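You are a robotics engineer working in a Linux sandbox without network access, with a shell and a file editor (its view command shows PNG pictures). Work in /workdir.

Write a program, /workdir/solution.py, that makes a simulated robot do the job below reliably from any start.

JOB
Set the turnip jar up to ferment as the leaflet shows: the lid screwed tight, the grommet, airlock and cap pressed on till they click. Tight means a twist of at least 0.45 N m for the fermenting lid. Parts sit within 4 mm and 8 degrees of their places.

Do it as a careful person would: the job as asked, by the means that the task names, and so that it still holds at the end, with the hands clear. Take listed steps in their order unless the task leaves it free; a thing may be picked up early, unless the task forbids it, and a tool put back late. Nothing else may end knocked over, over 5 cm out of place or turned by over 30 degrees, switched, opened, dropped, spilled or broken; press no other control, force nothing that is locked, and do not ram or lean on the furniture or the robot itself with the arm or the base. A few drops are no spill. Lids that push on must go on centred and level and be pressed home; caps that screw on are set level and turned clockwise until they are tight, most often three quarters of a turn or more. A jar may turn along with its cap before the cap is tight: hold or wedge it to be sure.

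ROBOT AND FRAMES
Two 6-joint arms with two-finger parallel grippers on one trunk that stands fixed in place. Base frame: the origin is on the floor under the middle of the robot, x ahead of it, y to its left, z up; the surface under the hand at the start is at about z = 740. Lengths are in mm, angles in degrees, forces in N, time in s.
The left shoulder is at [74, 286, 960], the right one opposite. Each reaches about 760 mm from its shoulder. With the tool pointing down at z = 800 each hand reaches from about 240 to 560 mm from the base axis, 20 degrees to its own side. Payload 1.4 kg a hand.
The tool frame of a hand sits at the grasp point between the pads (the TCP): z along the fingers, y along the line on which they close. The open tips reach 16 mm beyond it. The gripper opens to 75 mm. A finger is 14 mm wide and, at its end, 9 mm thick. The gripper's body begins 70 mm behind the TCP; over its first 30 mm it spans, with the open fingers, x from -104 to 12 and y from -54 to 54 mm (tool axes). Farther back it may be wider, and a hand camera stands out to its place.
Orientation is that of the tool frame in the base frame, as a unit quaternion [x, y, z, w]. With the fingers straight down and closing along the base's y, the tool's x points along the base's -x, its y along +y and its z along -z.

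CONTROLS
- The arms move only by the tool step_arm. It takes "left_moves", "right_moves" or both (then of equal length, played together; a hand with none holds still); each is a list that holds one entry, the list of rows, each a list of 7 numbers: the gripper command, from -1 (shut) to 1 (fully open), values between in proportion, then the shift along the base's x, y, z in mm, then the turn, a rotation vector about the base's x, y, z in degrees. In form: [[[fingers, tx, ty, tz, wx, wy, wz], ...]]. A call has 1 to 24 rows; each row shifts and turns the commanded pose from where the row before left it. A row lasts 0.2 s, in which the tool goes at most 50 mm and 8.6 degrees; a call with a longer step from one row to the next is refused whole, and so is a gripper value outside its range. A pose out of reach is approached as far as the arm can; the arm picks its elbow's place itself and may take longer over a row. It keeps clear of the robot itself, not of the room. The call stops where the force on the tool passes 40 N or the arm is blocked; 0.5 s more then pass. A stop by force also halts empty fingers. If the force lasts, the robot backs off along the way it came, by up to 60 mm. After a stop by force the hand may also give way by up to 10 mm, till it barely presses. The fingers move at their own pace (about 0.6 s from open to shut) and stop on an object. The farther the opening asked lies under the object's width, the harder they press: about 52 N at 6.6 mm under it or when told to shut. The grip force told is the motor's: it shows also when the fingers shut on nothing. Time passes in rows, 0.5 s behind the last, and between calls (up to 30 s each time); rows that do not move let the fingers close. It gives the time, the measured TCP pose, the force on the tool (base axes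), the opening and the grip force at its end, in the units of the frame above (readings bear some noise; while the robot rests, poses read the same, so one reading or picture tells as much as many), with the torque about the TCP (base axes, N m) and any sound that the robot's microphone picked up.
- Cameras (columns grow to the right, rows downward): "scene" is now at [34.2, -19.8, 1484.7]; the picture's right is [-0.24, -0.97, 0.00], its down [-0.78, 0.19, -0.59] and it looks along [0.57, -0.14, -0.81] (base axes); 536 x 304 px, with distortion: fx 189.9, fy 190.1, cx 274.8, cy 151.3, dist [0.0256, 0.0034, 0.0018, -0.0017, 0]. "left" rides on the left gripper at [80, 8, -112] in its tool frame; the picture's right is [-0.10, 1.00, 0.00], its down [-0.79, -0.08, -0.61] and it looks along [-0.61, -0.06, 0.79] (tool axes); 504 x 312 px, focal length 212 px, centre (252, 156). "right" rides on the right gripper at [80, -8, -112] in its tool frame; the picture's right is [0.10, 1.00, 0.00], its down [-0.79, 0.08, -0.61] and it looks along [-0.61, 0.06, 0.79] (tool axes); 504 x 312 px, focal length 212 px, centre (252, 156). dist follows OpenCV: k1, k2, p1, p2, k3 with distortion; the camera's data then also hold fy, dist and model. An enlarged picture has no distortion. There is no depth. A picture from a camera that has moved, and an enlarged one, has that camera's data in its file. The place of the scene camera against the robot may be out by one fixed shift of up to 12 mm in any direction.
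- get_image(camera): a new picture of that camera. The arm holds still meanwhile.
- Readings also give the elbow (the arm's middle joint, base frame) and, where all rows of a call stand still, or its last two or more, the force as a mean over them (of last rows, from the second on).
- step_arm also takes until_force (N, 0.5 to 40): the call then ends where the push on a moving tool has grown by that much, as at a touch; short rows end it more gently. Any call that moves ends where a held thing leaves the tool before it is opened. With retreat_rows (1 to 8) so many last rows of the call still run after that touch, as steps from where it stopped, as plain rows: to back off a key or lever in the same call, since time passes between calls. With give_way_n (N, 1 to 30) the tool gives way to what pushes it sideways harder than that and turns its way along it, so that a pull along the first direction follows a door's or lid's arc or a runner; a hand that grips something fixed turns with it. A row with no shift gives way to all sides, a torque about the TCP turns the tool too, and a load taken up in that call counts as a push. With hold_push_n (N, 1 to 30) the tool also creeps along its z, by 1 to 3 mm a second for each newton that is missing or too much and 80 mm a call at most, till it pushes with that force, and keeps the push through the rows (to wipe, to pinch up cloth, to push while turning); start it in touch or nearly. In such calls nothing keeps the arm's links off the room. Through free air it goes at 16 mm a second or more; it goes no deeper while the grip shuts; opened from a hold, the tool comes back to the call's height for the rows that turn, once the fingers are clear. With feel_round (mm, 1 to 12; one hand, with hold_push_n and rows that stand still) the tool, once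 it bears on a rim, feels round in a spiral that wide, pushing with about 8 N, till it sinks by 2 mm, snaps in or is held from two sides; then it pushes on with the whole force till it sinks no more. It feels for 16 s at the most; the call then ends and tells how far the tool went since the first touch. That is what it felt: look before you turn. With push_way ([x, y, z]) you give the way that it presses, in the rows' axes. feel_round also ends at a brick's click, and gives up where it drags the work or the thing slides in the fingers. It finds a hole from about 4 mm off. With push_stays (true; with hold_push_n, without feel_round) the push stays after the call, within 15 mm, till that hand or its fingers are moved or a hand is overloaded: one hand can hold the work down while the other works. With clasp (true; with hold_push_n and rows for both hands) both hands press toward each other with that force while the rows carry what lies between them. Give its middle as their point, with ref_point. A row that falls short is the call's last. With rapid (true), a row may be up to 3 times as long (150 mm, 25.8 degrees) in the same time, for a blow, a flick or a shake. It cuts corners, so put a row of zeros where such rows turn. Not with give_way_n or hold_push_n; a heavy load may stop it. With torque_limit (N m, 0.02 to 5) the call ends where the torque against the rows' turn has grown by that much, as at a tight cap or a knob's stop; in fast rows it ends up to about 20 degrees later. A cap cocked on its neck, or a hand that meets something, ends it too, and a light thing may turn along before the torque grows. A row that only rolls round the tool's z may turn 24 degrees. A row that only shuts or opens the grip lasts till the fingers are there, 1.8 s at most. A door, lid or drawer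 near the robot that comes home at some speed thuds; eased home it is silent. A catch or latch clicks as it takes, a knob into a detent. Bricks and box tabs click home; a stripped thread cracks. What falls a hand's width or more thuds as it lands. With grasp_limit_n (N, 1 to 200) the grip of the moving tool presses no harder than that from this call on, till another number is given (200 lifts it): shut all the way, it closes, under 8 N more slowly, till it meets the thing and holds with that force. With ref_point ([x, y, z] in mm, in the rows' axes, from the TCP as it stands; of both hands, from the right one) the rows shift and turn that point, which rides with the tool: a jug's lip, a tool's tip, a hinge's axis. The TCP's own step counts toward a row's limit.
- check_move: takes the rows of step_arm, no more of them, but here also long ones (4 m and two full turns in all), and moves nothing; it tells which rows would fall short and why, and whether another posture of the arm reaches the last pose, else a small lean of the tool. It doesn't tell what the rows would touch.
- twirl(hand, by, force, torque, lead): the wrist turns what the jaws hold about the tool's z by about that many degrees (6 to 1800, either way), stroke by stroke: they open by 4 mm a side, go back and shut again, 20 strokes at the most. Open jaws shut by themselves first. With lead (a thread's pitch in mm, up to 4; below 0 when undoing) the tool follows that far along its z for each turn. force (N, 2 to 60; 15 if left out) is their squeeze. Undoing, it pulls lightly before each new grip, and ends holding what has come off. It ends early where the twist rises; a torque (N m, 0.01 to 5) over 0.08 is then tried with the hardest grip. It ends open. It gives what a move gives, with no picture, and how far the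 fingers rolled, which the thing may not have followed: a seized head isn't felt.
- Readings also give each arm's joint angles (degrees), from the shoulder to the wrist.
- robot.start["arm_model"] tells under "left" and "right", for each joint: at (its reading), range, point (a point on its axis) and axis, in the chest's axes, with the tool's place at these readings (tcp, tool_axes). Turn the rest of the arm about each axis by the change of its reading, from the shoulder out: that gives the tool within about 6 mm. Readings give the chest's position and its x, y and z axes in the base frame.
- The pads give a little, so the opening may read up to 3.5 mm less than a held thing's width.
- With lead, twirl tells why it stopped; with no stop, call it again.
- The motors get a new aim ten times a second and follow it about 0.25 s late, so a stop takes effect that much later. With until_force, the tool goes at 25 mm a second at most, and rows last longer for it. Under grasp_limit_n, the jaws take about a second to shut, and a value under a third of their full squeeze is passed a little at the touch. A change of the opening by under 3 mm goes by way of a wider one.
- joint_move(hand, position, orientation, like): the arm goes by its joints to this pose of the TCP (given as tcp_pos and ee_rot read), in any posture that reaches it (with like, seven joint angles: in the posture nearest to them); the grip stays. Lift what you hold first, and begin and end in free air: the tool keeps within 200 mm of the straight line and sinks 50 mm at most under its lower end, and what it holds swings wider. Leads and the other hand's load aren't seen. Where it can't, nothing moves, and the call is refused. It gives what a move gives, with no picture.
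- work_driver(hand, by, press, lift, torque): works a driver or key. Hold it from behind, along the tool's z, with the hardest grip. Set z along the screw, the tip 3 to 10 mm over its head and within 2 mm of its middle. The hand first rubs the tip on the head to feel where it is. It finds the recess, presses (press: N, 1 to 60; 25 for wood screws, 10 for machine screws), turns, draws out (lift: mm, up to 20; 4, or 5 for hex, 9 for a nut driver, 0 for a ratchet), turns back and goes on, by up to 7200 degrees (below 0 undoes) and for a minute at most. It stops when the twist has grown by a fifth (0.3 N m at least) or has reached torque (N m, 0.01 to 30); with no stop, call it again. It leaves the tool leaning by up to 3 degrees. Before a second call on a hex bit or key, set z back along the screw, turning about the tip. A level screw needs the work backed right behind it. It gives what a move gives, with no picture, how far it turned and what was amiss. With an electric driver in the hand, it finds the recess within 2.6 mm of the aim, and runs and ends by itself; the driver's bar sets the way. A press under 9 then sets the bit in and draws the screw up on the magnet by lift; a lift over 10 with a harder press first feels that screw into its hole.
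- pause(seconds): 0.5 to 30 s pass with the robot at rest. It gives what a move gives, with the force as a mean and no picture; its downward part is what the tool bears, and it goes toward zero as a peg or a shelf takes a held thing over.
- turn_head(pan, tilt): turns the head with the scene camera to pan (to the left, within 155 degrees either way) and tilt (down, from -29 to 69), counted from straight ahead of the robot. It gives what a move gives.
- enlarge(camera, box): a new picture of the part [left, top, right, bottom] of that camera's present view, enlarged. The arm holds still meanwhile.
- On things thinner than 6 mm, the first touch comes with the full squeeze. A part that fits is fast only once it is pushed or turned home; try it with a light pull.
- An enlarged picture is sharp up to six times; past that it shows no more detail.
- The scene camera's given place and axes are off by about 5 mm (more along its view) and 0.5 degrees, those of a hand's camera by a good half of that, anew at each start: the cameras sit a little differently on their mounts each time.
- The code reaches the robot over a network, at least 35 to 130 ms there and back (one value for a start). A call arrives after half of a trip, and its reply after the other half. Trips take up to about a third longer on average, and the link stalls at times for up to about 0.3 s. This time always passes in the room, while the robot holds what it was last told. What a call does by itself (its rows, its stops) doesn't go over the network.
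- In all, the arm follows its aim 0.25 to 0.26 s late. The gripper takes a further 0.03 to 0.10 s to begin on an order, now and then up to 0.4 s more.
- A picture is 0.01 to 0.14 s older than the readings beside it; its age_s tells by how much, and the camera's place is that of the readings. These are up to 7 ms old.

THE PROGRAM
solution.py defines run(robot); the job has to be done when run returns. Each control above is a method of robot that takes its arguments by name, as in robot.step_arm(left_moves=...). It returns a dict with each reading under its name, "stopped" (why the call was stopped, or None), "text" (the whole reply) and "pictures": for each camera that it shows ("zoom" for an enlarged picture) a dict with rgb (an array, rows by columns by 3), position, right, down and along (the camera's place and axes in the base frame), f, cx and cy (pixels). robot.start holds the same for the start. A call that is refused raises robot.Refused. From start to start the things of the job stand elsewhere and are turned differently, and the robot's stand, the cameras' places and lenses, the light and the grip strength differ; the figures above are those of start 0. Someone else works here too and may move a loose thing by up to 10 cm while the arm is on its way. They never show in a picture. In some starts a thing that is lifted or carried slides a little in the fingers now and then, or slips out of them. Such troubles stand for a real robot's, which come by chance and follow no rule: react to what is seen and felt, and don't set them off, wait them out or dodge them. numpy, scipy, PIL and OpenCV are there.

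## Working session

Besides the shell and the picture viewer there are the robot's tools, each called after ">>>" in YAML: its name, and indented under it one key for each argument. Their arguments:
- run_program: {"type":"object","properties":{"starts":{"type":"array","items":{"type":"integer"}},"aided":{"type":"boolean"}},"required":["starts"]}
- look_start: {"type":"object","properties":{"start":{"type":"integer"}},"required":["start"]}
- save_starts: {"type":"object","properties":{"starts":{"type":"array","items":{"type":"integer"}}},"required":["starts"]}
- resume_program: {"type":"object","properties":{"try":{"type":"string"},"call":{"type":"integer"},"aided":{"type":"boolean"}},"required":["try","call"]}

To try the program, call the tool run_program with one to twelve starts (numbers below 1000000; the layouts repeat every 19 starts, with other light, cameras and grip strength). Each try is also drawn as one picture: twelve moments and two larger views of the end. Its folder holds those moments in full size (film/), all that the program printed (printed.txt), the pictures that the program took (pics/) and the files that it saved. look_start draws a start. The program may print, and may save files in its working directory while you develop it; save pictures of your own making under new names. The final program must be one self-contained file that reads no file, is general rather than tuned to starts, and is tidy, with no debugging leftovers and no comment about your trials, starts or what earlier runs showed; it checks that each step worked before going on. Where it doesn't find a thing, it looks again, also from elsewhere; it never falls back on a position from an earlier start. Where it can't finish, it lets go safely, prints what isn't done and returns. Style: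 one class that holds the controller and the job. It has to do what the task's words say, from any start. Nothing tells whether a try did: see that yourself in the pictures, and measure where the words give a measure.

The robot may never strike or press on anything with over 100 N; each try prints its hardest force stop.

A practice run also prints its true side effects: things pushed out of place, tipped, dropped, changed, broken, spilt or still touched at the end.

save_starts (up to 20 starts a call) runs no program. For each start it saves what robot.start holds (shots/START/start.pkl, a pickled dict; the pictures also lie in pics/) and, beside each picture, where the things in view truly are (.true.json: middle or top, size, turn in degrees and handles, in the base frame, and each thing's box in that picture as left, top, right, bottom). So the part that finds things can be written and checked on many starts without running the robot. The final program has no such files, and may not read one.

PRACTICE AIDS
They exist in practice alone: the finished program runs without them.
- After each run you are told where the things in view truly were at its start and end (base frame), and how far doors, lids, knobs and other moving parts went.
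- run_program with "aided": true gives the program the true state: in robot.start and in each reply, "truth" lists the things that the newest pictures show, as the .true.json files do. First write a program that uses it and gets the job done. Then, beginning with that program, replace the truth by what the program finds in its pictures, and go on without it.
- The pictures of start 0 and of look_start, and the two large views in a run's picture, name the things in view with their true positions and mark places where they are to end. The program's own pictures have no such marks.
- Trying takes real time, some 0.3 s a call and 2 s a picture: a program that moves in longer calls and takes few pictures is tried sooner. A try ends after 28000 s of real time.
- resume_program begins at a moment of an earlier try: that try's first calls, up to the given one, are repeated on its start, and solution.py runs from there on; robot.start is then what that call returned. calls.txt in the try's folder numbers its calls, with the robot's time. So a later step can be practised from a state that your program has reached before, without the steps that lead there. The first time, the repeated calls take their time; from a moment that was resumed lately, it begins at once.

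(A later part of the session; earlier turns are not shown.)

```bash
cd /workdir; sed -n 341,671p src/50_job.py
```

```text
            seen = fit(['jar', 'turnips'], thing, top, self.others(thing), 6.0, 1.0, (6.0, 6.0, 4.0))
            return seen.score > 0.4 and norm((seen.at - thing.at)[:2]) < 12
        seen = fit(thing.name, thing, top, self.others(thing), 5.0, 5.0, 5.0)
        sight = thing.at + np.linspace(0, 0.4, 20)[:, None] * (top.eye - thing.at)
        stack = [each for part in [self.jar, *self.fitted[4:]] for each in blocks_of(part.name, part)]
        hidden = distance_to(stack, sight).min() < 3
        return hidden or seen.evidence > 0.07 and norm(seen.at - thing.at) < 9

    def open_ground(self, view):
        """Mask of where a picture may show loose parts."""
        allowed = allowed_ground(view, self.leaflet, self.edge)
        for name, at in stacked(['jar', 'turnips'], self.jar)[1:] + [(part.name, part) for part in self.fitted]:
            fill(view, allowed, ring_points(name, at, 2.0), 0.0)
        return allowed

    def survey_jar(self, top, allowed):
        """Find the jar: where it was, if it is still there, or else by the colour of the turnips."""
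        if self.jar is not None and self.in_place(self.jar, top):
            heading, plain = find_handle(top, self.jar)
            self.handle = heading if plain > 0.02 else self.handle
            return
        found = [find_jar(top, pose(spot + (SEATS['jar'] - SEATS['turnips']) * UP), 30.0, height=12.0)
                 for spot in patches('turnips', top, allowed)[:4]]
        seen = max(found, key=lambda each: each.evidence, default=None)
        if seen is None or seen.score < 0.45:
            raise RuntimeError('the jar is not to be seen')
        self.handle = find_handle(top, seen)[0]
        seen.at = on_plane(top, project(top, seen.at), TABLE + SEATS['jar'])
        self.jar = self.jar or seen
        self.move_jar((seen.at - self.jar.at) * [1, 1, 0])
        self.note('scene', top, seen, self.jar)

    def move_jar(self, by):
        for part in self.fitted:
            part.at = part.at + by
        self.jar = self.new_thing('jar', pose(self.jar.at + by))

    def survey_parts(self, name, top, allowed):
        """Find the loose parts of one kind. One that is not seen is taken to be hidden where it was."""
        known = [thing for thing in self.things if thing.name == name]
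        wanted = ORDER[len(self.fitted):].count(name)
        still = [thing for thing in known if self.in_place(thing, top)]
        if len(still) < wanted:
            for seen in find_part(name, top, allowed, self.ground, [stacked(['jar', 'turnips'], self.jar)[1]]):
                refuted = sum(norm(seen.at - at) < 12 for at in self.missed) > 1
                if len(still) < wanted and not refuted and all(norm(seen.at - thing.at) > 20 for thing in still):
                    still.append(self.new_thing(name, seen))
                    self.note('scene', top, seen, still[-1])
        still += [thing for thing in known if all(norm(thing.at - other.at) > 20 for other in still)]
        self.things = [thing for thing in self.things if thing.name != name] + still[:wanted]

    def missing(self):
        """The kinds of which fewer loose parts are known than are still to be fitted."""
        known = [thing.name for thing in self.things]
        return [name for name in PARTS if known.count(name) < ORDER[len(self.fitted):].count(name)]

    def vantage(self, point, dislike, distances=(150.0, 200.0, 260.0)):
        """Take a hand to where its camera sees a point, along a line of sight that is little disliked."""
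        grid = np.meshgrid(np.arange(-110, 111, 10.0), np.arange(-10, 51, 10.0), distances, (0.1, 0.45))
        heading, tilt, far, up = (each.ravel() for each in grid)
        axes, options = tool(heading, tilt), []
        for hand in SIDES:
            lens = self.cameras[hand].lens
            sight = (axes @ unit(lens.axes[2] - up[:, None] * lens.axes[1])[..., None])[..., 0]
            eye = point - far[:, None] * sight
            postures = inverse(hand, eye - axes @ lens.eye, axes, self.cameras[hand].error)
            cost = strain(postures) + dislike(sight) + far / 100 + self.arms[hand].parked
            if norm((point - self.jar.at)[:2]) > 55:
                line = point + np.linspace(0, 1, 12)[:, None, None] * (eye - point)
                cost += 8 * ramp(distance_to(blocks_of('jar', self.jar), line).min(0), 15, -5)
            reached = np.isfinite(cost)
            if reached.any():
                cost = cost[reached] + 20 * ramp(self.room(hand, postures[reached]), 25, 10)
                options.append((cost.min(), hand, postures[reached][cost.argmin()]))
        cost, hand, posture = min(options, key=lambda option: option[0], default=(np.inf, None, None))
        if cost > 20:
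            raise RuntimeError('no hand can look there')
        self.park(OTHER[hand])
        self.travel(hand, posture)
        return hand

    def seek(self, names):
        """Look for missing parts of these kinds with the hand cameras: behind the jar first, then all over the table."""
        behind = self.jar.at + 105 * unit((self.jar.at - self.cameras['scene'].home) * [1, 1, 0])
        spots = [(*behind[:2], side, 90) for side in (-1, 1)]
        spots += [(x, y, 0, 130) for y in (-110, 110, -320, 320, -500, 500) for x in (self.edge + 110, 590)]
        for x, y, side, reach in spots:
            wanted, spot = [name for name in self.missing() if name in names], np.array([x, y, TABLE + 15])
            if not wanted:
                return
            try:
                hand = self.vantage(spot, lambda sight: 6 * (1 + sight[:, 2]) + 2 * side * sight[:, 1], (230.0, 290.0))
            except RuntimeError:
                continue
            view = self.look(hand, np.array([spot + reach * level(heading) for heading in range(0, 360, 45)]))
            allowed = self.open_ground(view)
            for name in wanted:
                for seen in find_part(name, view, allowed, self.ground, self.others()):
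                    apart = all(norm(seen.at - thing.at) > 20 for thing in self.things)
                    if name in self.missing() and seen.score > 0.6 and apart:
                        self.things.append(self.new_thing(name, seen))

    def calibrate(self, hand):
        """Learn the arm's friction, where its camera sits, and how far it is from its readings."""
        side, camera, arm = SIDES[hand], self.cameras[hand], self.arms[hand]
        bands = []
        for k, (at, heading, tilt) in enumerate((((400, 320, 980), 0, 15), ((450, 170, 1010), -35, 40))):
            posture = inverse(hand, np.array(at) * [1, side, 1], tool(side * heading, tilt))
            self.travel(hand, posture)
            if k == 0:
                self.find_mount(hand)
            rests = []
            for way in (1, -1):
                self.play(hand, posture + np.outer([1.5, 3, 3.5, 2.7, 1.8, 0.9, 0], way * SHAKE))
                rests.append(self.joints(hand))
            bands.append((rests[0] - rests[1]) * SHAKE / 2 / self.friction(hand, posture))
            self.sight_things(hand, 45.0 if k == 0 else 15.0)
        arm.friction = FRICTION * np.clip((sum(bands) + 1) / 3, 0.7, 1.4)
        self.calibrated.append(hand)

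    def find_mount(self, hand):
        camera, views, gaps = self.cameras[hand], [], []
        self.snap(hand)
        for gap in (0, 75):
            self.open(hand, gap)
            here = self.tool(hand)
            corners = np.array([(0, y, z) for y in (-55, 55) for z in (25, -40)])
            views.append(make_view(self.snap(hand, here.at + corners @ here.axes.T), camera.colour))
            gaps.append(self.gap(hand))
        shift, agreeing = camera_shift(views, gaps)
        if agreeing > 50:
            camera.shift = camera.shift + shift
        self.snap(hand)

    def sight_things(self, hand, reach):
        """Look at the things that are in view, the plainest first, and adjust the cameras by each."""
        plain = ['gasket', 'follower', 'cap', 'weight', 'jar', 'lid', 'cup', 'grommet', 'bell']
        for thing in sorted(self.things + [self.jar], key=lambda thing: plain.index(thing.name)):
            if norm(thing.at - self.tool(hand).at) > 450 or self.shows(hand, ring_points(thing.name, thing)) < 0.85:
                continue
            view = self.look(hand, around(thing.name, thing, reach + 8))
            if thing is self.jar:
                seen = find_jar(view, thing, reach, 0.15 * reach, 30.0)
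            else:
                guess = search(thing.name, thing, view, reach + 5)[0]
                seen = fit(thing.name, guess, view, self.others(thing), 0.1 * reach + 4, 12.0, 30.0)
            if seen.score > 0.62 and seen.seen > 0.6:
                self.note(hand, view, seen, thing)
                adjust(self.cameras, self.sightings)
                reach = max(0.6 * reach, 12.0)

    def inspect(self, hand, thing, anew=True):
        """A close look at a loose part. Returns it as it truly lies."""
        name, others = thing.name, self.others(thing)
        view = self.look(hand, around(name, thing, 18.0 if anew else 6.0))
        guesses = [search(name, thing, view, 20.0)[0] if anew else thing]
        if anew:
            guesses += resting_guesses(name, view.eye, guesses[0].at, float(self.ground(thing.at)))
        seen = best_fit(name, guesses, view, others, 5.0 if anew else 3.0, 6.0)
        seen = fit(name, seen, view, others, 1.5, 10.0, 10.0)
        if seen.score < 0.55 or seen.seen < 0.3:
            self.forget(thing)
            self.missed.append(thing.at)
            raise RuntimeError(f'the {name} is not where it was seen')
        sure = thing.sure and abs(seen.axis @ thing.axis) > 0.8 and norm(seen.at - thing.at) < 15
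        if name == 'bell':
            closed_end = thing.axis if sure else closed_end_of(seen, view)
            if closed_end is not None:
                seen.axis, sure = seen.axis * np.sign(seen.axis @ closed_end), True
        if norm(seen.at - thing.at) > 8 or angle(seen.axis, thing.axis) > 25:
            self.forget(thing)
            thing = self.new_thing(name, seen)
            self.things.append(thing)
        if anew:
            self.note(hand, view, seen, thing)
            adjust(self.cameras, self.sightings)
            base, last = self.base_of(hand), self.sightings[-1]
            seen = pose(base.at + base.axes @ last.at, base.axes @ last.axis)
        thing.at, thing.axis, thing.sure = seen.at, seen.axis, sure or name != 'bell'
        if thing.doubt < 1 and abs(thing.at[2] - thing.height) < 4:
            sight = thing.at - view.eye
            thing.at = thing.at + 0.6 * sight * (thing.height - thing.at[2]) / min(sight[2], -60)
        if thing.upright and angle(thing.axis, UP) < 4:
            thing.axis = UP
        return thing

    def forget(self, thing):
        self.things = [other for other in self.things if other is not thing]

    def load_pose(self, hand):
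        here, load = self.tool(hand), self.arms[hand].load
        return pose(here.at + here.axes @ load.at, here.axes @ load.axis)

    def check_load(self, hand):
        """See how the part now sits in the fingers."""
        load, here, guess = self.arms[hand].load, self.tool(hand), self.load_pose(hand)
        if self.gap(hand) < load.hold.width - 6:
            raise RuntimeError(f'the {load.name} has slipped out')
        view, others = self.look(hand, around(load.name, guess, 8.0)), self.others(load)
        play = here.axes @ np.diag(np.square([4.0, 0.7, 4.0])) @ here.axes.T
        seen = fit(load.name, guess, view, others, 3.0, 8.0, play)
        if seen.score < 0.7:
            pad = here.at + here.axes @ PAD
            for pivot in (turn(degrees * here.axes[:, 1]) for degrees in (0, -15, 15, -35, 35)):
                start = pose(pad + pivot @ (guess.at - pad), pivot @ guess.axis)
                start.at += here.axes @ ((search(load.name, start, view, 10.0)[0].at - start.at) @ here.axes * [1, 0, 1])
                other = fit(load.name, start, view, others, 4.0, 10.0, play)
                seen = other if other.evidence > seen.evidence + 0.06 else seen
        if seen.score < 0.55:
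            raise RuntimeError(f'the {load.name} is not to be seen in the fingers')
        load.at, load.axis = (seen.at - here.at) @ here.axes, seen.axis @ here.axes

    # ------------------------------------------------------------ planning grips

    def grips(self, name, at, but=None, fitting=False):
        """Cost of each way to hold a part at a pose (by hand, hold and tilt), and the best heading for it."""
        part, ways = PARTS[name], holds(name)
        costs = np.full((2, len(ways), len(TILTS), len(HEADINGS)), np.inf)
        tilts, headings = np.meshgrid(TILTS, HEADINGS, indexing='ij')
        for (h, hand), (k, hold) in itertools.product(enumerate(SIDES), enumerate(ways)):
            error = self.cameras[hand].error
            place, axes = grip_on(at, hold, headings, tilts)
            usable = (axes[..., 2, 2] < (0.05 if fitting else -0.25)) & (abs(axes[..., 2, 1]) < 0.4)
            usable &= (abs(tilts) == 90) | (hold.roll == 0)
            place, axes = place[usable], axes[usable]
            if not len(place):
                continue
            rise = part.meet + 14 - part.stop if fitting else rise_over(name, at, hold) + 8
            postures = inverse(hand, place, axes, error)
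            cost = (strain(postures) + strain(inverse(hand, place + rise * UP, axes, error))) / 2
            cost += 8 * axes[:, 2, 1] ** 2 + 3 * (fitting and hold.level != ways[0].level) + (hold.roll != 0)
            for tried in self.tried:
                if tried.hand == hand and norm(tried.at - at.at) < 15:
                    cost += 3 * ramp(degrees_apart(axes, tried.axes), 40, 10)
            reached = np.isfinite(cost)
            if reached.any():
                cost[reached] += self.crowding(hand, postures[reached], min(hold.width + 16, 75), but, on_jar(at))
            costs[h, k][usable] = cost
        if fitting:
            costs += ((((TILTS - 30) / 25) ** 2).clip(0, 4) + 8 * ((TILTS > part.tilt) | (TILTS < -10)))[:, None]
        return Data(cost=costs.min(-1), heading=HEADINGS[costs.argmin(-1)], all=costs)

    def crowding(self, hand, postures, gap, but, at_jar):
        """The cost of how little room the hand has in these grips. Its tips may just touch the ground."""
        place, balls = forward(hand, postures, self.cameras[hand].error), hand_balls(gap)
        room = clearances(place, balls, self.obstacles(hand, but))
        if at_jar:
            return lack_of(room[:, 16:].min(1))
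        tips = place.at[:, None] + balls[:4, :3] @ np.swapaxes(place.axes, 1, 2)
        nearby = self.ground(tips[:, :, None] + [12 * level(heading) for heading in range(0, 360, 60)])
        at_edge = (nearby > tips[..., 2:] - 1).any(1).mean(1)
        room[:, :4] = 2 * room[:, :4] + 13
        return lack_of(room.min(1)) + 8 * at_edge

    def free_spots(self, name, but):
        """Some flat, open places at which a part can be put down."""
        radius = max(SHAPES[name].radius, SHAPES[name].height / 2)
        grid = np.array([(x, y, 0) for x in np.arange(self.edge + radius + 22, 600, 12.0) for y in range(-420, 421, 12)])
        heights = self.ground(grid[:, None] + [(radius + 16) * level(heading) for heading in range(0, 360, 30)])
        grid[:, 2] = heights.max(1)
        raised = [each for each in self.obstacles('left', but) if len(each.half) == 2 or each.half[0] < 100]
        room = distance_to(raised, grid + 10 * UP) - radius
        good = (np.ptp(heights, axis=1) < 1) & (room > 18)
        grid, room = grid[good], room[good]
        wishes = [(self.edge + 50, 0), (self.edge + 50, 170), (self.edge + 50, -170), (420, 290), (420, -290), (460, 0)]
        best = {int(np.argmin(np.linalg.norm(grid[:, :2] - wish, axis=1) + 3 * np.maximum(60 - room, 0))) for wish in wishes}
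        return [grid[k] for k in sorted(best)]

    def stopovers(self, name, but):
        """Ways to put a part down so as to grip it anew: the pose to let go in, and the costs of both grips."""
        found, lean = [], PARTS[name].lean
        for spot, (tilt, height) in itertools.product(self.free_spots(name, but), rest_poses(name)):
            lying = 0 < tilt < 180
            for heading in range(0, 360, 45) if lying else [0]:
                rest = pose(spot + height * UP, about(2, heading) @ about(1, tilt) @ UP)
                again = self.grips(name, rest, but)
                risk = 6.0 if (name, tilt == 0) in (('cup', True), ('cap', False)) else 1.0 * (tilt > 0)
                found.append(Data(at=rest, put=again, again=again, risk=risk))
                if lying:
                    leans = [(heading, tilt + 22)] * (name == 'grommet')
                else:
                    leans = [(way, lean) for way in range(0, 360, 90) if tilt == 0 and lean]
                for way, leaning in leans:
                    loose = pose(spot, about(2, way) @ about(1, leaning) @ UP)
                    loose.at[2] += spot[2] - ring_points(name, loose)[:, 2].min()
                    found.append(Data(at=loose, put=self.grips(name, loose, but), again=again, risk=risk + 2))
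        return found

    def choose(self, name, costs, but=None, regrip=False):
        """Of the grips that have these costs, the best for taking a part to the jar, by way of stopovers if need be."""
        seat = self.seat(name)
        seat.at = seat.at + PARTS[name].stop * UP
        there = self.grips(name, seat, but, fitting=True)
        onward, stopovers = [there.cost], []
        if regrip or (costs + there.cost).min() > 6.5:
            stopovers = self.stopovers(name, but)
            for _ in range(3):
                least = np.min(onward, axis=0)
                onward = [there.cost] + [7 + stop.risk + stop.put.cost + (stop.again.cost + least).min()
                                         for stop in stopovers]
        total = costs + np.array(onward)
        total[0] += 50 * regrip
        if not np.isfinite(total.min()):
            raise RuntimeError(f'no way to bring the {name} to the jar')
        goal, *grip = np.unravel_index(total.argmin(), total.shape)
        grip, stop = tuple(grip), stopovers[goal - 1] if goal else Data(at=seat, put=there)
        hold, tilt = holds(name)[grip[1]], TILTS[grip[2]]
        return Data(grip=grip, hand=list(SIDES)[grip[0]], hold=hold, tilt=tilt, stopover=stop.at if goal else None,
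                    cost=total.min(), axes_there=grip_on(stop.at, hold, stop.put.heading[grip], tilt)[1])

    def plan(self, thing, near=None):
        """How to grip a loose part; a hand that is near it already is preferred as it stands."""
        costs = self.grips(thing.name, thing, thing).all
        for k, hold in enumerate(holds(thing.name) if near else ()):
            apart = degrees_apart(grip_on(thing, hold, *np.meshgrid(HEADINGS, TILTS))[1], self.tool(near).axes)
            costs[list(SIDES).index(near), k] += np.minimum(apart / 40, 1.0) ** 2 - 1.5
        plan = self.choose(thing.name, costs.min(-1), thing)
        plan.axes = grip_on(thing, plan.hold, HEADINGS[costs[plan.grip].argmin()], plan.tilt)[1]
        return plan

    def plan_onward(self, hand):
        """Where to take the part that a hand holds. It is gripped anew if it sits badly or has failed to go on."""
        load, ways = self.arms[hand].load, holds(self.arms[hand].load.name)
        misses = [norm((tool_at(load, hold, np.eye(3)))) + 99 * (hold.roll != load.hold.roll) for hold in ways]
        k = int(np.argmin(misses))
        axis = (tool(0, TILTS) @ about(2, ways[k].roll))[:, 2]
        off = np.degrees(np.arccos(np.clip(axis @ load.axis, -1, 1)))
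        costs = np.full((2, len(ways), len(TILTS)), np.inf)
        costs[list(SIDES).index(hand), k] = np.where(off < off.min() + 6, off / 3, np.inf)
        off_centre = norm(np.cross(PAD - load.at, load.axis)) > 5.5 and load.name == 'weight'
        return self.choose(load.name, costs, regrip=off_centre or load.tries > 1)
```

```bash
cd /workdir; cat src/40_arm.py; cat src/95_dev.py
```

```text
# ---------------------------------------------------------------- the arms

SIDES = {'left': 1, 'right': -1}
OTHER = {'left': 'right', 'right': 'left'}
JOINT_LOW = np.array([-148.0, -88.0, 2.0, -88.0, 2.0, -118.0])
JOINT_HIGH = np.array([173.0, 118.0, 175.0, 88.0, 178.0, 118.0])
STIFFNESS = np.array([74.0, 74.0, 74.0, 9.4, 9.4, 9.4])
FRICTION = np.array([0.4, 1.5, 1.15, 1.05, 0.75, 0.8])
SHAKE = np.array([1, 1, -1, 1, 1, 1])
FINGERS_DOWN = np.diag([-1.0, 1.0, -1.0])
PAD = np.array([1.0, 0.0, 9.0])
TIP = 9.0

# A camera's error: six joint offsets (degrees), a shift of its base (mm) and a twist of its mount (degrees).
NO_ERROR = np.zeros(12)
HAND_ERROR = np.array([0.7, 0.7, 0.9, 3.0, 2.0, 2.0, 5.0, 5.0, 5.0, 0.35, 0.35, 0.35])
SCENE_ERROR = np.array([1.0, 1.0, 1.0, 1.0, 1.0, 1.0, 9.0, 9.0, 9.0, 0.6, 0.6, 0.6])


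def about(k, degrees):
    """Rotation matrices about the k-th coordinate axis."""
    a, i, j = np.radians(degrees), (k + 1) % 3, (k + 2) % 3
    matrix = np.zeros(np.shape(a) + (3, 3))
    matrix[..., k, k] = 1
    matrix[..., i, i] = matrix[..., j, j] = np.cos(a)
    matrix[..., j, i], matrix[..., i, j] = np.sin(a), -np.sin(a)
    return matrix


def tool(heading, tilt):
    """Axes of a tool that leans outward from straight down, with its camera underneath."""
    return about(2, heading) @ about(1, -np.asarray(tilt)) @ FINGERS_DOWN


def forward(hand, joints, error=NO_ERROR):
    """Where the elbow, the wrist and the tool are at these joint readings."""
    side, q = SIDES[hand], np.moveaxis(np.asarray(joints) + error[:6], -1, 0)
    yaw = about(2, -side * q[0])
    elbow = error[6:9] + [60, 300 * side, 960] + yaw @ [20, 0, 0] + yaw @ about(1, q[1]) @ [0, 0, 264]
    wrist = elbow + yaw @ about(1, q[1] + q[2] - 90) @ [245, 0, 60]
    pitch = yaw @ about(1, q[1] + q[2] + q[3] - 180)
    axes = pitch @ about(0, side * (q[4] - 90)) @ about(2, side * q[5]) @ FINGERS_DOWN
    return Data(elbow=elbow, wrist=wrist, at=wrist + pitch @ [0, 0, -74] + axes @ [44, 0, 166.3],
                axes=axes @ turn(error[9:]))


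def inverse(hand, at, axes, error=NO_ERROR):
    """Joint readings that put the tool there; not a number where it is too far."""
    side, axes = SIDES[hand], axes @ turn(-error[9:])
    x, y, z = np.moveaxis(at - axes @ [44, 0, 166.3] - error[6:9] - [60, 300 * side, 960], -1, 0)
    yaw = np.degrees(np.arctan2(y, x))
    rest = about(2, -yaw) @ axes @ FINGERS_DOWN
    pitch = np.degrees(np.arctan2(rest[..., 0, 2], rest[..., 2, 2]))
    roll = -np.degrees(np.arcsin(np.clip(rest[..., 1, 2], -1, 1)))
    rest = about(0, -roll) @ about(1, -pitch) @ rest
    spin = np.degrees(np.arctan2(rest[..., 1, 0], rest[..., 0, 0]))
    out, up = np.hypot(x, y) - 20 + 74 * np.sin(np.radians(pitch)), z + 74 * np.cos(np.radians(pitch))
    upper, fore, span = 264.0, np.hypot(245, 60), np.hypot(out, up)
    with np.errstate(invalid='ignore'):
        shoulder = 90 - np.degrees(np.arctan2(up, out) + np.arccos((upper**2 + span**2 - fore**2) / (2 * upper * span)))
        elbow = 180 + np.degrees(np.arctan2(60, 245) - np.arccos((upper**2 + fore**2 - span**2) / (2 * upper * fore)))
    joints = [-side * yaw, shoulder, elbow, wrap(pitch - shoulder - elbow + 180), 90 + side * roll, side * spin]
    return np.stack(joints, -1) - error[:6]


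def strain(joints):
    """How awkward a posture is: near a joint's end, twisted or stretched. Infinite where it can't be held."""
    room = np.minimum(joints - JOINT_LOW, JOINT_HIGH - joints).min(-1)
    cost = 2 * ramp(room, 18, 4) ** 2 + 3 * ramp(joints[..., 2], 60, 24) ** 2
    cost = cost + 0.5 * ((joints[..., 4] - 90) / 45) ** 2 + 0.4 * (joints[..., 5] / 70) ** 2
    return np.where((room > 4) & (joints[..., 2] > 24), cost, np.inf)


def lean_on(hand, joints, error, point, force, torque=(0, 0, 0)):
    """By how much the soft joints must be told to go on, so that a point of the tool pushes and twists so."""
    here, moved = forward(hand, joints, error), forward(hand, joints + 0.01 * np.eye(6), error)
    shifts = moved.at + moved.axes @ point - here.at - here.axes @ point
    work = shifts / 1000 @ force + np.radians(turn_of(moved.axes @ here.axes.T)) @ torque
    return np.degrees(work / np.radians(0.01) / STIFFNESS)


def hand_balls(gap):
    """Balls (x, y, z, radius) that cover a hand, in its tool frame: four for the tips, then the fingers, then the rest."""
    finger = [(3, 4.5, 11.5, 4.5), (-3, 4.5, 11.5, 4.5), (2, 4, -3, 6), (-14, 3, -4, 5), (0, 7, -22, 8), (-24, 6, -23, 7),
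              (-5, 13, -45, 13), (-36, 11, -47, 12), (-5, 14, -64, 15), (-45, 13, -66, 14), (-85, 12, -70, 13)]
    balls = [(x, side * (gap / 2 + y), z, radius) for x, y, z, radius in finger for side in (-1, 1)]
    balls += [(x, y, -84, 19) for x in (-86, -46, -6) for y in (-38, 0, 38)]
    balls += [(-44, 0, z, 40) for z in (-122, -166, -205, -240)]
    return np.array(balls + [(82, 0, -114, 22), (50, 0, -128, 10), (20, 0, -140, 10)], float)


def block(at, half, axes=np.eye(3)):
    """An obstacle: a box with three half sizes, or a cylinder with its radius and half height."""
    return Data(at=np.array(at, float), half=np.array(half, float), axes=axes)


def blocks_of(name, at):
    """Cylinders that cover a part."""
    section, cuts = SHAPES[name].section, {'follower': [-20.0], 'lid': [2.0], 'jar': [54.0]}.get(name, [])
    heights = [section[:, 1].min(), *cuts, section[:, 1].max()]
    return [block(at.at + at.axis * (low + high) / 2, (section[section[:, 1] >= low, 0].max(), (high - low) / 2),
                  frame(at.axis)) for low, high in zip(heights, heights[1:])]


def arm_blocks(place):
    """Boxes that cover a hand, and a cylinder that covers its forearm."""
    boxes = (((-20, 0, -28), (32, 45, 42)), ((-45, 0, -85), (59, 58, 18)), ((-44, 0, -170), (42, 42, 80)),
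             ((55, 0, -122), (50, 22, 24)))
    forearm = block((place.wrist + place.elbow) / 2, (42, 135), frame(place.elbow - place.wrist))
    return [block(place.at + place.axes @ middle, half, place.axes) for middle, half in boxes] + [forearm]


def handle_block(jar, heading):
    return block(jar.at + 72 * level(heading) - 8 * UP, (25, 10, 39), about(2, heading))


def distance_to(blocks, points):
    least = np.full(points.shape[:-1], 500.0, np.float32)
    flat = points.reshape(-1, 3)
    low, high = flat.min(0), flat.max(0)
    for each in blocks:
        if norm(each.at - np.clip(each.at, low, high)) < norm(each.half) + 90:
            local = abs(np.float32(points - each.at) @ np.float32(each.axes))
            sizes = [local[..., 0], local[..., 1]] if len(each.half) == 3 else [np.hypot(local[..., 0], local[..., 1])]
            beyond = [size - half for size, half in zip([*sizes, local[..., 2]], np.float32(each.half))]
            outside = np.sqrt(sum(np.maximum(part, 0) ** 2 for part in beyond))
            least = np.minimum(least, outside + np.minimum(np.maximum.reduce(beyond), 0))
    return least


def clearances(place, balls, blocks):
    """For each posture, the room around each ball of the hand and, last, around the forearm."""
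    points = place.at[:, None] + balls[:, :3] @ np.swapaxes(place.axes, 1, 2)
    forearm = [place.wrist + share * (place.elbow - place.wrist) for share in (0.2, 0.45, 0.7)]
    room = distance_to(blocks, np.concatenate([points, np.stack(forearm, 1)], 1))
    return room - np.append(balls[:, 3], [38, 38, 38])


def lack_of(room):
    """The cost of having only so much room. The balls are a little larger than the hand."""
    return np.where(room > -5, 3 * ramp(room, 18, 2) ** 2 + 12 * ramp(room, 2, -5), np.inf)


def adjust(cameras, sightings):
    """Find the cameras' errors, and the things' places, that agree best with all that was seen."""
    things = list({id(seen.thing): seen.thing for seen in sightings}.values())
    index = {id(thing): 12 * len(cameras) + 3 * k for k, thing in enumerate(things)}
    for _ in range(5):
        normal = np.zeros((12 * len(cameras) + 3 * len(things),) * 2)
        moment = np.zeros(len(normal))

        def add(columns, rows, miss, soft=np.inf):
            weight = 1 / (1 + miss @ miss / soft ** 2)
            normal[np.ix_(columns, columns)] += weight * rows.T @ rows
            moment[columns] -= weight * rows.T @ miss

        for k, (name, camera) in enumerate(cameras.items()):
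            own, mine = np.arange(12) + 12 * k, [seen for seen in sightings if seen.camera == name]
            errors = camera.error + np.vstack([np.zeros(12), 0.01 * np.eye(12)])
            sizes = np.array([expected_error(name, camera, error) for error in errors])
            add(own, (sizes[1:] - sizes[0]).T / 0.01, sizes[0])
            if not mine:
                continue
            places = [camera_base(name, camera, np.array([seen.joints for seen in mine]), error) for error in errors]
            at = np.array([p.at + (p.axes @ np.array([s.at for s in mine])[..., None])[..., 0] for p in places])
            axis = np.array([(p.axes @ np.array([s.axis for s in mine])[..., None])[..., :2, 0] for p in places])
            for i, seen in enumerate(mine):
                rows = seen.weights @ np.hstack([(at[1:, i] - at[0, i]).T / 0.01, -np.eye(3)])
                add(np.append(own, index[id(seen.thing)] + np.arange(3)), rows,
                    seen.weights @ (at[0, i] - seen.thing.at), 4.0)
                add(own, seen.upright * (axis[1:, i] - axis[0, i]).T / 0.01, seen.upright * axis[0, i], 3.0)
        for thing in things:
            add([index[id(thing)] + 2], np.eye(1) / thing.doubt, (thing.at[2:] - thing.height) / thing.doubt, 4.0)
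        step = np.linalg.solve(normal + 1e-4 * np.eye(len(normal)), moment)
        for k, camera in enumerate(cameras.values()):
            camera.error = camera.error + step[12 * k:12 * k + 12]
        for thing in things:
            thing.at = thing.at + step[index[id(thing)]:index[id(thing)] + 3]


def camera_base(name, camera, joints, error):
    """The frame that a camera rides on: the tool of a hand, or the head."""
    if name in SIDES:
        return forward(name, joints, error)
    return Data(at=camera.home + error[6:9], axes=turn(error[9:]))


def expected_error(name, camera, error):
    """An error in units of its usual size. A hand is about where it reads in its posture at the start."""
    if name not in SIDES:
        return error / SCENE_ERROR
    off = forward(name, camera.home, error).at - forward(name, camera.home).at
    return np.concatenate([error[:6], off, error[9:]]) / HAND_ERROR


# ---------------------------------------------------------------- how the parts are handled

ORDER = ['follower', 'weight', 'weight', 'gasket', 'lid', 'grommet', 'cup', 'bell', 'cap']


def handling(width, levels, meet, lean, stop=0.0, press=0.0, aside=0.0, tilt=55.0, play=6.0, clicks=0, ends=False):
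    """How a part is gripped and put on.

    The pads close on a width, aside from the axis, at one of these levels over the part's foot (the
    first is the best for fitting it), with the tool tilted no more than so. A short part that lies
    may also be taken by its ends. The part meets the jar so far above its seat, and is let go at
    stop above it or pressed home with a force, after which so many joints have clicked; it may then
    seem to stand too high by its play. Let go with no more than this lean, it lands upright.
    """
    return Data(width=width, levels=levels, meet=meet, lean=lean, stop=stop, press=press, aside=aside, tilt=tilt,
                play=play, clicks=clicks, ends=ends)


FORCES = (2.0, 4.0, 6.0, 8.0, 10.0, 12.0, 15.0, 18.0, 22.0)
SNUG, TIGHT = 0.2, 0.9
THREAD, PITCH = 620.0, 3.0
PARTS = {
    'follower': handling(12.0, (37.0, 28.0), meet=52.0, lean=45.0, press=1.0, play=8.0),
    'weight': handling(54.0, (8.5,), meet=45.0, lean=45.0, stop=36.0, play=9.0),
    'gasket': handling(10.0, (8.0,), meet=7.5, lean=65.0, press=4.0, aside=40.0, play=2.5),
    'lid': handling(52.0, (29.5,), meet=16.0, lean=45.0, stop=6.4, press=4.0, play=3.5),
    'grommet': handling(26.0, (22.0, 14.0), meet=11.0, lean=12.0, clicks=1, ends=True),
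    'cup': handling(36.0, (40.0,), meet=19.0, lean=0.0, tilt=70.0, clicks=2),
    'bell': handling(21.0, (30.0, 17.0), meet=39.0, lean=15.0, stop=16.0, tilt=95.0, play=5.0, ends=True),
    'cap': handling(42.0, (8.5,), meet=12.0, lean=45.0, clicks=3, ends=True),
}
TILTS = np.arange(-180.0, 180.0, 5.0)
HEADINGS = np.arange(-180.0, 180.0, 10.0)


def holds(name):
    """The ways to hold a part: the pads' level over its middle, their offset from its axis, and the tool's roll."""
    part, height = PARTS[name], SHAPES[name].height
    found = [Data(level=level - height / 2, aside=side * part.aside, roll=0.0, width=part.width)
             for level in part.levels for side in ((-1, 1) if part.aside else (0,))]
    return found + [Data(level=0.0, aside=0.0, roll=90.0, width=height)] * part.ends


def tool_at(at, hold, axes):
    """Place of the tool that holds a part so, with these axes."""
    return at.at + hold.level * at.axis + hold.aside * axes[..., 1] - axes @ PAD


def grip_on(at, hold, heading, tilt):
    """Place and axes of the tool that holds a part so; heading and tilt count from the part's axis."""
    axes = frame(at.axis) @ tool(heading, tilt) @ about(2, hold.roll)
    return tool_at(at, hold, axes), axes


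def degrees_apart(axes, other):
    return np.degrees(np.arccos(np.clip(((axes * other).sum((-1, -2)) - 1) / 2, -1, 1)))


def on_jar(at):
    return at.at[2] > TABLE + 90


def rise_over(name, at, hold):
    """How far the hand must rise from a grip for the finger tips to clear the part."""
    return ring_points(name, at)[:, 2].max() - (at.at + hold.level * at.axis)[2] + TIP + 7


# ================================================================ DEV HARNESS (not in final)
import pickle, time, traceback, zlib, base64, builtins
np.set_printoptions(precision=1, suppress=True, linewidth=200)
LOG, VIEWS, TROUBLES = [], [], []
DEV = Data(bot=None, n=0, t0=time.process_time(), last=None, out=None, fits=[])
def short(t): return t['name'].split()[0] if 'board' in t['name'] else t['name'].split()[-1]
def true_of(name, at):
    c = [t for t in (DEV.bot.now.get('truth') or []) if short(t) == name]
    if not c: return None
    t = min(c, key=lambda t: norm(at - t['centre']))
    return Data(at=np.array(t['centre']) + (21.5 * level(t['yaw']) if name == 'jar' else 0), tilt=t['tilt'], yaw=t['yaw'])
def say(*a): builtins.print(f"[{DEV.n}]", *a, file=DEV.out, flush=True)
def print(*a):
    say('>>', *a); TROUBLES.append(f"{DEV.n}:" + ' '.join(map(str, a)).replace('Trouble: ', '').replace('the ', '')[:60])
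def versus(name, at):
    t = true_of(name, at.at)
    return f'{at.at} T{angle(at.axis, UP):.1f}' + (f' err{at.at - t.at} T{t.tilt} y{t.yaw:.0f}' if t else '')
def wrap_method(name, after, before=None):
    old = getattr(Fermenter, name)
    def new(self, *a, **k):
        if before: before(self, *a, **k)
        try:
            r = old(self, *a, **k)
        except Exception as e:
            if not getattr(e, 'told', 0):
                e.told = 1; say('RAISE', name, repr(e)[:150], sc())
                if not isinstance(e, RuntimeError): say(traceback.format_exc()[-700:])
            raise
        after(self, r, *a, **k); return r
    setattr(Fermenter, name, new)
def a_call(self, r, control, **k):
    DEV.n += 1
    slim = dict(r, pictures={c: {a: b for a, b in p.items() if a != 'rgb'} for c, p in r.get('pictures', {}).items()})
    LOG.append((control, k, slim))
    if r.get('stopped'): say('STOPPED', r['stopped'][:150])
    if r.get('heard'): say('HEARD', r['heard'], r.get('left_force' if 'left_moves' in k else 'right_force'))
wrap_method('call', a_call)
def a_look(self, v, name, *a, **k):
    v.n = DEV.n; DEV.fits = []
    VIEWS.append(dict(n=DEV.n, camera=name, eye=v.eye, axes=v.axes, colour=self.cameras[name].colour, hidden=zlib.compress(np.uint8(v.hidden).tobytes()), fits=[]))
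wrap_method('look', a_look)
_fit = fit
def fit(names, start, view, others=(), *a, **k):
    r = _fit(names, start, view, others, *a, **k); DEV.last = (names, r, view, others); DEV.fits.append(r)
    if VIEWS and getattr(view, 'n', -1) == VIEWS[-1]['n']:
        VIEWS[-1]['fits'].append((names, pose(start.at, start.axis), [(n, pose(o.at, o.axis)) for n, o in others], a, r))
    return r
_hollow = hollowness
def hollowness(bell, view, end):
    r = _hollow(bell, view, end); say('hollow %.2f' % r, 'end', end, 'at %.0f' % angle(view.eye - bell.at, end)); return r
def sc(f=None): f = f or (DEV.last and DEV.last[1]); return 'sc%.2f/%.2f' % (f.score, f.seen) if f else ''
def yaws(self): return [(short(x), x['centre'][2], x['yaw']) for x in self.now.get('truth') or [] if short(x) in ('lid', 'jar')]
def checkpoint(self, *a):
    state = {k: v for k, v in vars(self).items() if k not in ('robot', 'now')}
    pickle.dump(state, open(f'state_{DEV.n:03d}.pkl', 'wb'))
    say('--- step', len(self.fitted), (ORDER + ['end'])[len(self.fitted)], '%.0fs' % self.now['time_s'], 'cpu%.0f' % (time.process_time() - DEV.t0))
def listing(s): return ' '.join(t.name[:3] + ('' if t.axis[2] > .9 else '_T%.0f' % angle(t.axis, UP)) for t in s.things)
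wrap_method('step', lambda *a: None, checkpoint)
wrap_method('survey', lambda s, r: say('survey', listing(s), 'jar', s.jar.at, s.handle))
wrap_method('seek', lambda s, r, n: say('seek', listing(s)))
wrap_method('calibrate', lambda s, r, h: say('calib', h, s.cameras[h].error[:9], s.cameras[h].shift, s.arms[h].friction * 10, len(s.sightings)))
wrap_method('inspect', lambda s, r, h, t, **k: say('inspect', t.name, sc(), versus(t.name, r)))
def a_load(s, r, h):
    l = s.arms[h].load
    say('load', sc(max(DEV.fits, key=lambda f: f.evidence)), 'n%d gap' % len(DEV.fits), s.gap(h), l.at, 'phi%.0f' % heading_of(-l.axis[[2, 0]]), versus(l.name, s.load_pose(h)))
wrap_method('check_load', a_load)
wrap_method('refit', lambda s, r, v, t, *a: say('refit', t.name, sc(), versus(t.name, DEV.last[1]), (t.at - s.jar.at)[:2] if t.name == 'follower' else ''))
wrap_method('sight_jar', lambda s, r, h: say('sight', DEV.last[0], sc(), versus(DEV.last[0], DEV.last[1])))
def hd(axes): return heading_of(-axes[:, 0] + axes[:, 2])
def plan_text(r): return f'{r.hand} L{r.hold.level:.0f} a{r.hold.aside:.0f} r{r.hold.roll:.0f} tilt{r.tilt:.0f} cost{r.cost:.1f} to hd{hd(r.axes_there):.0f} ' + (f'STOPOVER {r.stopover.at} {r.stopover.axis}' if r.stopover else '')
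wrap_method('pick', lambda *a: None, lambda s, t, r: say('pick', t.name, 'hd%.0f' % hd(r.axes), plan_text(r)))
wrap_method('plan_onward', lambda s, r, h: say('onward', plan_text(r)))
wrap_method('vantage', lambda s, r, *a: say('vantage', r, s.tool(r).at))
wrap_method('enter', lambda s, r, h, at, axes, meet: say('enter', r, s.tool(h).at - at, meet))
def a_lean(s, r, h, at, axes, before, force, radius=0.0, rows=4):
    if rows > 1: say('  lean', force, radius or '', s.tool(h).at - at, s.now[h + '_force'], versus(s.arms[h].load.name, s.load_pose(h)))
wrap_method('lean', a_lean)
def stackz(s): return [(short(x)[:3], x['centre'][2], x['tilt']) for x in s.now.get('truth') or [] if short(x) in ('grommet', 'cup', 'cap') and x['centre'][2] > 880]
wrap_method('press_home', lambda s, r, h, at, axes, c: say('press_home', r, s.tool(h).at - at, 'clicks', s.clicks, stackz(s)))
wrap_method('grasp', lambda s, r, h, t, hold, axes, **k: say('grasp', t.name, 'gap', s.gap(h), (s.tool(h).at - tool_at(t, hold, axes)), s.now[h + '_force']))
def b_confirm(s, h, name, meet): DEV.seat = name
def a_confirm(s, r, h, name, meet, clicked):
    f, g = DEV.fits[-2:]; p = s.fitted.pop(); seat = s.seat(name); s.fitted.append(p)
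    say('confirm', name, sc(f), 'off', f.at - seat.at, versus(name, f), 'high', sc(g), g.at - seat.at)
wrap_method('confirm', a_confirm)
wrap_method('stroke', lambda s, r, h, way, *a: say('stroke', h, 'first%.0f span%.0f tilt%.0f' % (way.first, way.span, way.tilt), 'turned%.0f' % r[0], r[1], yaws(s)))
wrap_method('plan_hold', lambda s, r: say('hold', {k: (v if k == 'hand' else round(float(v), 1)) for k, v in vars(r).items()}))
wrap_method('hold_handle', lambda s, r, h: say('handle gap', s.gap(h.hand), yaws(s)))
wrap_method('attempt', lambda *a: None)
RESUME = None
def run(robot):
    DEV.out = open('dev.txt', 'w')
    DEV.bot = b = Fermenter(robot)
    if RESUME:
        DEV.n = RESUME[0]
        vars(b).update(pickle.loads(zlib.decompress(base64.b64decode(RESUME[1]))))
        for h in SIDES:
            b.play(h, b.tremble(h, b.arms[h].aim[None])); off = b.joints(h) - b.arms[h].aim
            if abs(off).max() > 1: say('RESYNC', h, off)
            b.arms[h].aim = b.joints(h)
    try:
        globals().get('experiment', Fermenter.work)(b)
    except Exception:
        builtins.print(traceback.format_exc()[-900:])
    finally:
        say('END cpu%.0f' % (time.process_time() - DEV.t0))
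        builtins.print(' | '.join(TROUBLES)[-400:])
        pickle.dump(dict(log=LOG, views=VIEWS, first=RESUME[0] if RESUME else 0), open('log.pkl', 'wb'))
```

```bash
cd /workdir; ls runs/024_start6; awk -F'[][]' '$2>=300 && $2<=470' runs/024_start6/dev.txt | grep -E "HEARD|press_home|step|enter|onward|confirm|STOP" | cut -c1-200 | head -50; cat src/20_shapes.py | sed -n 1,75p
```

```text
calls.txt
dev.txt
film.png
log.pkl
printed.txt
solution.py
state_000.pkl
state_053.pkl
state_080.pkl
state_110.pkl
state_142.pkl
state_145.pkl
state_178.pkl
state_206.pkl
state_281.pkl
state_307.pkl
state_338.pkl
state_376.pkl
state_405.pkl
state_441.pkl
state_459.pkl
state_477.pkl
state_495.pkl
state_513.pkl
state_531.pkl
state_549.pkl
state_570.pkl
state_597.pkl
state_618.pkl
state_648.pkl
state_678.pkl
state_708.pkl
state_738.pkl
state_765.pkl
state_786.pkl
state_813.pkl
state_831.pkl
state_849.pkl
state_867.pkl
[307] --- step 5 grommet 592s cpu52
[323] onward right L11 a0 r0 tilt40 cost0.3 to hd40 
[331] enter True [0.2 1.1 3. ] 11.0
[334] HEARD snap [2.5, 0.8, 5.6]
[335] press_home True [-0.6  1.4  0.3] clicks 1 [('gro', 914.0, 0)]
[338] confirm grommet sc0.94/0.87 off [0.4 0.1 0.2] [415.    7.5 915.1] T0.6 err[-0.  -2.5  1.1] T0 y-71 high sc0.94/0.87 [0.4 0.1 0.2]
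[338] --- step 6 cup 654s cpu60
[353] onward right L6 a0 r0 tilt30 cost0.2 to hd40 
[362] enter True [ 0.5 -0.4 11.6] 19.0
[366] HEARD snap, pop [0.5, 0.8, 6.7]
[373] press_home True [ 0.1 -0.6  0.2] clicks 1 [('gro', 914.0, 1), ('cup', 940.0, 1)]
[376] confirm cup sc0.86/0.95 off [ 1.3  0.6 -1.1] [417.1   7.4 939.4] T1.5 err[ 3.1 -2.6 -0.6] T0 y-43 high sc0.43/0.93 [ 0.8 -0.  13.9]
[376] --- step 7 bell 724s cpu66
[393] onward right L13 a0 r0 tilt30 cost0.2 to hd40 
[405] confirm bell sc0.83/1.00 off [-0.5  1.3 -1.3] [416.8   8.6 950.2] T0.6 err[ 3.8 -1.4 -0.8] T0 y140 high sc0.31/1.00 [ 0.   1.5 30.5]
[405] --- step 8 cap 782s cpu70
[420] onward right L2 a0 r0 tilt25 cost0.9 to hd40 
[428] enter True [-0.7 -0.4  4.9] 12.0
[434] HEARD snap [2.1, 1.9, 14.1]
[435] HEARD pop, snap [0.3, 0.1, 14.7]
[436] HEARD pop [2.0, 1.7, 17.9]
[438] HEARD snap [4.6, 3.4, 3.5]
[438] press_home True [-0.4  0.2  2.9] clicks 2 [('gro', 914.0, 0), ('cup', 940.0, 1), ('cap', 972.0, 1)]
[441] confirm cap sc0.92/1.00 off [1.1 0.8 2.5] [414.8   7.4 972.3] T0.7 err[ 0.8 -1.6  0.3] T0 y-30 high sc0.92/1.00 [1.1 0.8 2.5]
[441] --- step 9 end 846s cpu73
[454] HEARD pop [2.6, 1.2, 15.9]
[457] HEARD snap [-1.6, -0.6, 1.6]
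[457] press_home True [-1.8  1.9 -0.6] clicks 2 [('gro', 914.0, 0), ('cup', 940.0, 1), ('cap', 972.0, 1)]
[459] --- step 9 end 876s cpu74

# ---------------------------------------------------------------- the parts

def shape(outline, creases=(), gloss=0.4, tint=None):
    """A solid of revolution from its half section (radius, height), with its middle as origin.

    Creases are the corners of the section that show as edges inside the silhouette. A clear part
    has a tint: the mix of tone channels that grows where the part lies in front of something.
    """
    section = np.array(outline, float)
    height = section[:, 1].max()
    section[:, 1] -= height / 2
    return Data(section=section, creases=creases, gloss=gloss, tint=tint, clear=tint is not None, height=height,
                radius=section[:, 0].max())


SHAPES = {
    'jar': shape([(0, 0), (48, 0), (52, 4), (52, 118.5), (44, 130), (44, 150), (0, 150)], tint=(0, -1, -0.6)),
    'turnips': shape([(0, 0), (44.5, 0), (44.5, 94), (0, 94)]),
    'follower': shape([(0, 0), (36.2, 0), (37.5, 1.4), (37.5, 2.2), (6, 3.4), (6, 44.8), (3.9, 47.8), (0, 47.8)]),
    'weight': shape([(8.5, 0), (25.2, 0), (27, 1.7), (27, 11.6), (25.2, 13.8), (8.5, 13.8), (7, 12.4), (7, 1.4)],
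                    (3, 4, 5, 6)),
    'gasket': shape([(35.2, 0), (38.2, 0), (38.4, 7), (45, 7), (45, 9.7), (35.2, 9.7)], (4, 5)),
    'lid': shape([(47.3, 0), (50, 0), (50, 19.8), (26, 19.8), (26, 35.8), (9, 35.8), (9, 17), (47.3, 17)],
                 (0, 1, 2, 3, 4, 5)),
    'grommet': shape([(5.1, 0), (6.4, 0), (8.3, 2.4), (8.3, 10.5), (13, 10.5), (13, 21.3), (6.4, 21.3), (5.3, 20.2)],
                     (0, 4, 5, 6, 7)),
    'cup': shape([(0, 0), (4.4, 0), (4.8, 1.5), (4.8, 19), (16.6, 19), (17.8, 20.6), (17.8, 68), (0, 68)], (6,),
                 tint=(0, -1, -0.4)),
    'bell': shape([(9.5, 0), (10.5, 0), (10.5, 33.1), (9.6, 34), (0, 34), (0, 32), (9.5, 32)], (0, 1, 2)),
    'cap': shape([(19, 0), (21, 0), (21, 12.9), (20.1, 14), (0, 14), (0, 12), (19, 12)], (0, 1, 2)),
}

# Height of each part's middle over the jar's foot, once it is in its place.
SEATS = {'jar': 75.0, 'turnips': 53.0, 'follower': 122.0, 'weight': 109.0, 'gasket': 148.0, 'lid': 155.0,
         'grommet': 173.0, 'cup': 199.7, 'bell': 212.0, 'cap': 229.0}


def likeness(name, tone):
    """How much each pixel has the colour of a part, from 0 to 1.

    A tone is lightness, red over green and blue over green, as logs relative to the table top.
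    """
    light, u, v = tone[..., 0], tone[..., 1], tone[..., 2]
    if name == 'turnips':
        return ramp(u, 0.15, 0.4) * ramp(v - 0.2 * u, -0.05, 0.05)
    if name == 'follower':
        return ramp(-u - v, 0.3, 0.6) * ramp(-u, 0.12, 0.25)
    if name == 'weight':
        return ramp(u + 0.6 * v, 0.06, 0.13) * ramp(u, 0.58, 0.45) * ramp(v, 0.25, 0.15) * ramp(light, -0.1, -0.25)
    if name == 'gasket':
        return ramp(u, 0.25, 0.4) * ramp(v + 0.25 * u, 0.04, -0.08)
    if name == 'cap':
        return ramp(u, 0.35, 0.6) * ramp(v - 0.35 * u, 0.07, -0.03) * ramp(v + 0.25 * u, -0.03, 0.07)
    if name == 'bell':
        return ramp(v - u, 0.4, 0.75)
    if name == 'cup':
        return ramp(-u, 0.14, 0.22) * ramp(v, 0.0, 0.12) * ramp(light, -1.4, -1.1)
    if name == 'grommet':
        return ramp(light, -0.95, -1.35) * ramp(np.hypot(u + 0.1, v - 0.17), 0.45, 0.3)
    if name == 'lid':
        return ramp(np.hypot(u + 0.08, v - 0.14), 0.2, 0.12) * ramp(light, -0.9, -0.5)
    return ramp(-u - 0.6 * v, 0.0, 0.15)


def first_hit(body, origin, rays):
    """Distance along each ray to a solid of revolution, all in the solid's own frame."""
    (r0, z0), (r1, z1) = body.section.T[:, :, None], np.roll(body.section, -1, 0).T[:, :, None]
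    z1 = np.where(abs(z1 - z0) < 1e-3, z0 + 1e-3, z1)
    slope = (r1 - r0) / (z1 - z0)
    here = r0 + slope * (origin[2] - z0)
    rate = slope * rays[:, 2]
    a = rays[:, 0] ** 2 + rays[:, 1] ** 2 - rate ** 2
    b = rays[:, :2] @ origin[:2] - here * rate
    c = origin[:2] @ origin[:2] - here ** 2
```

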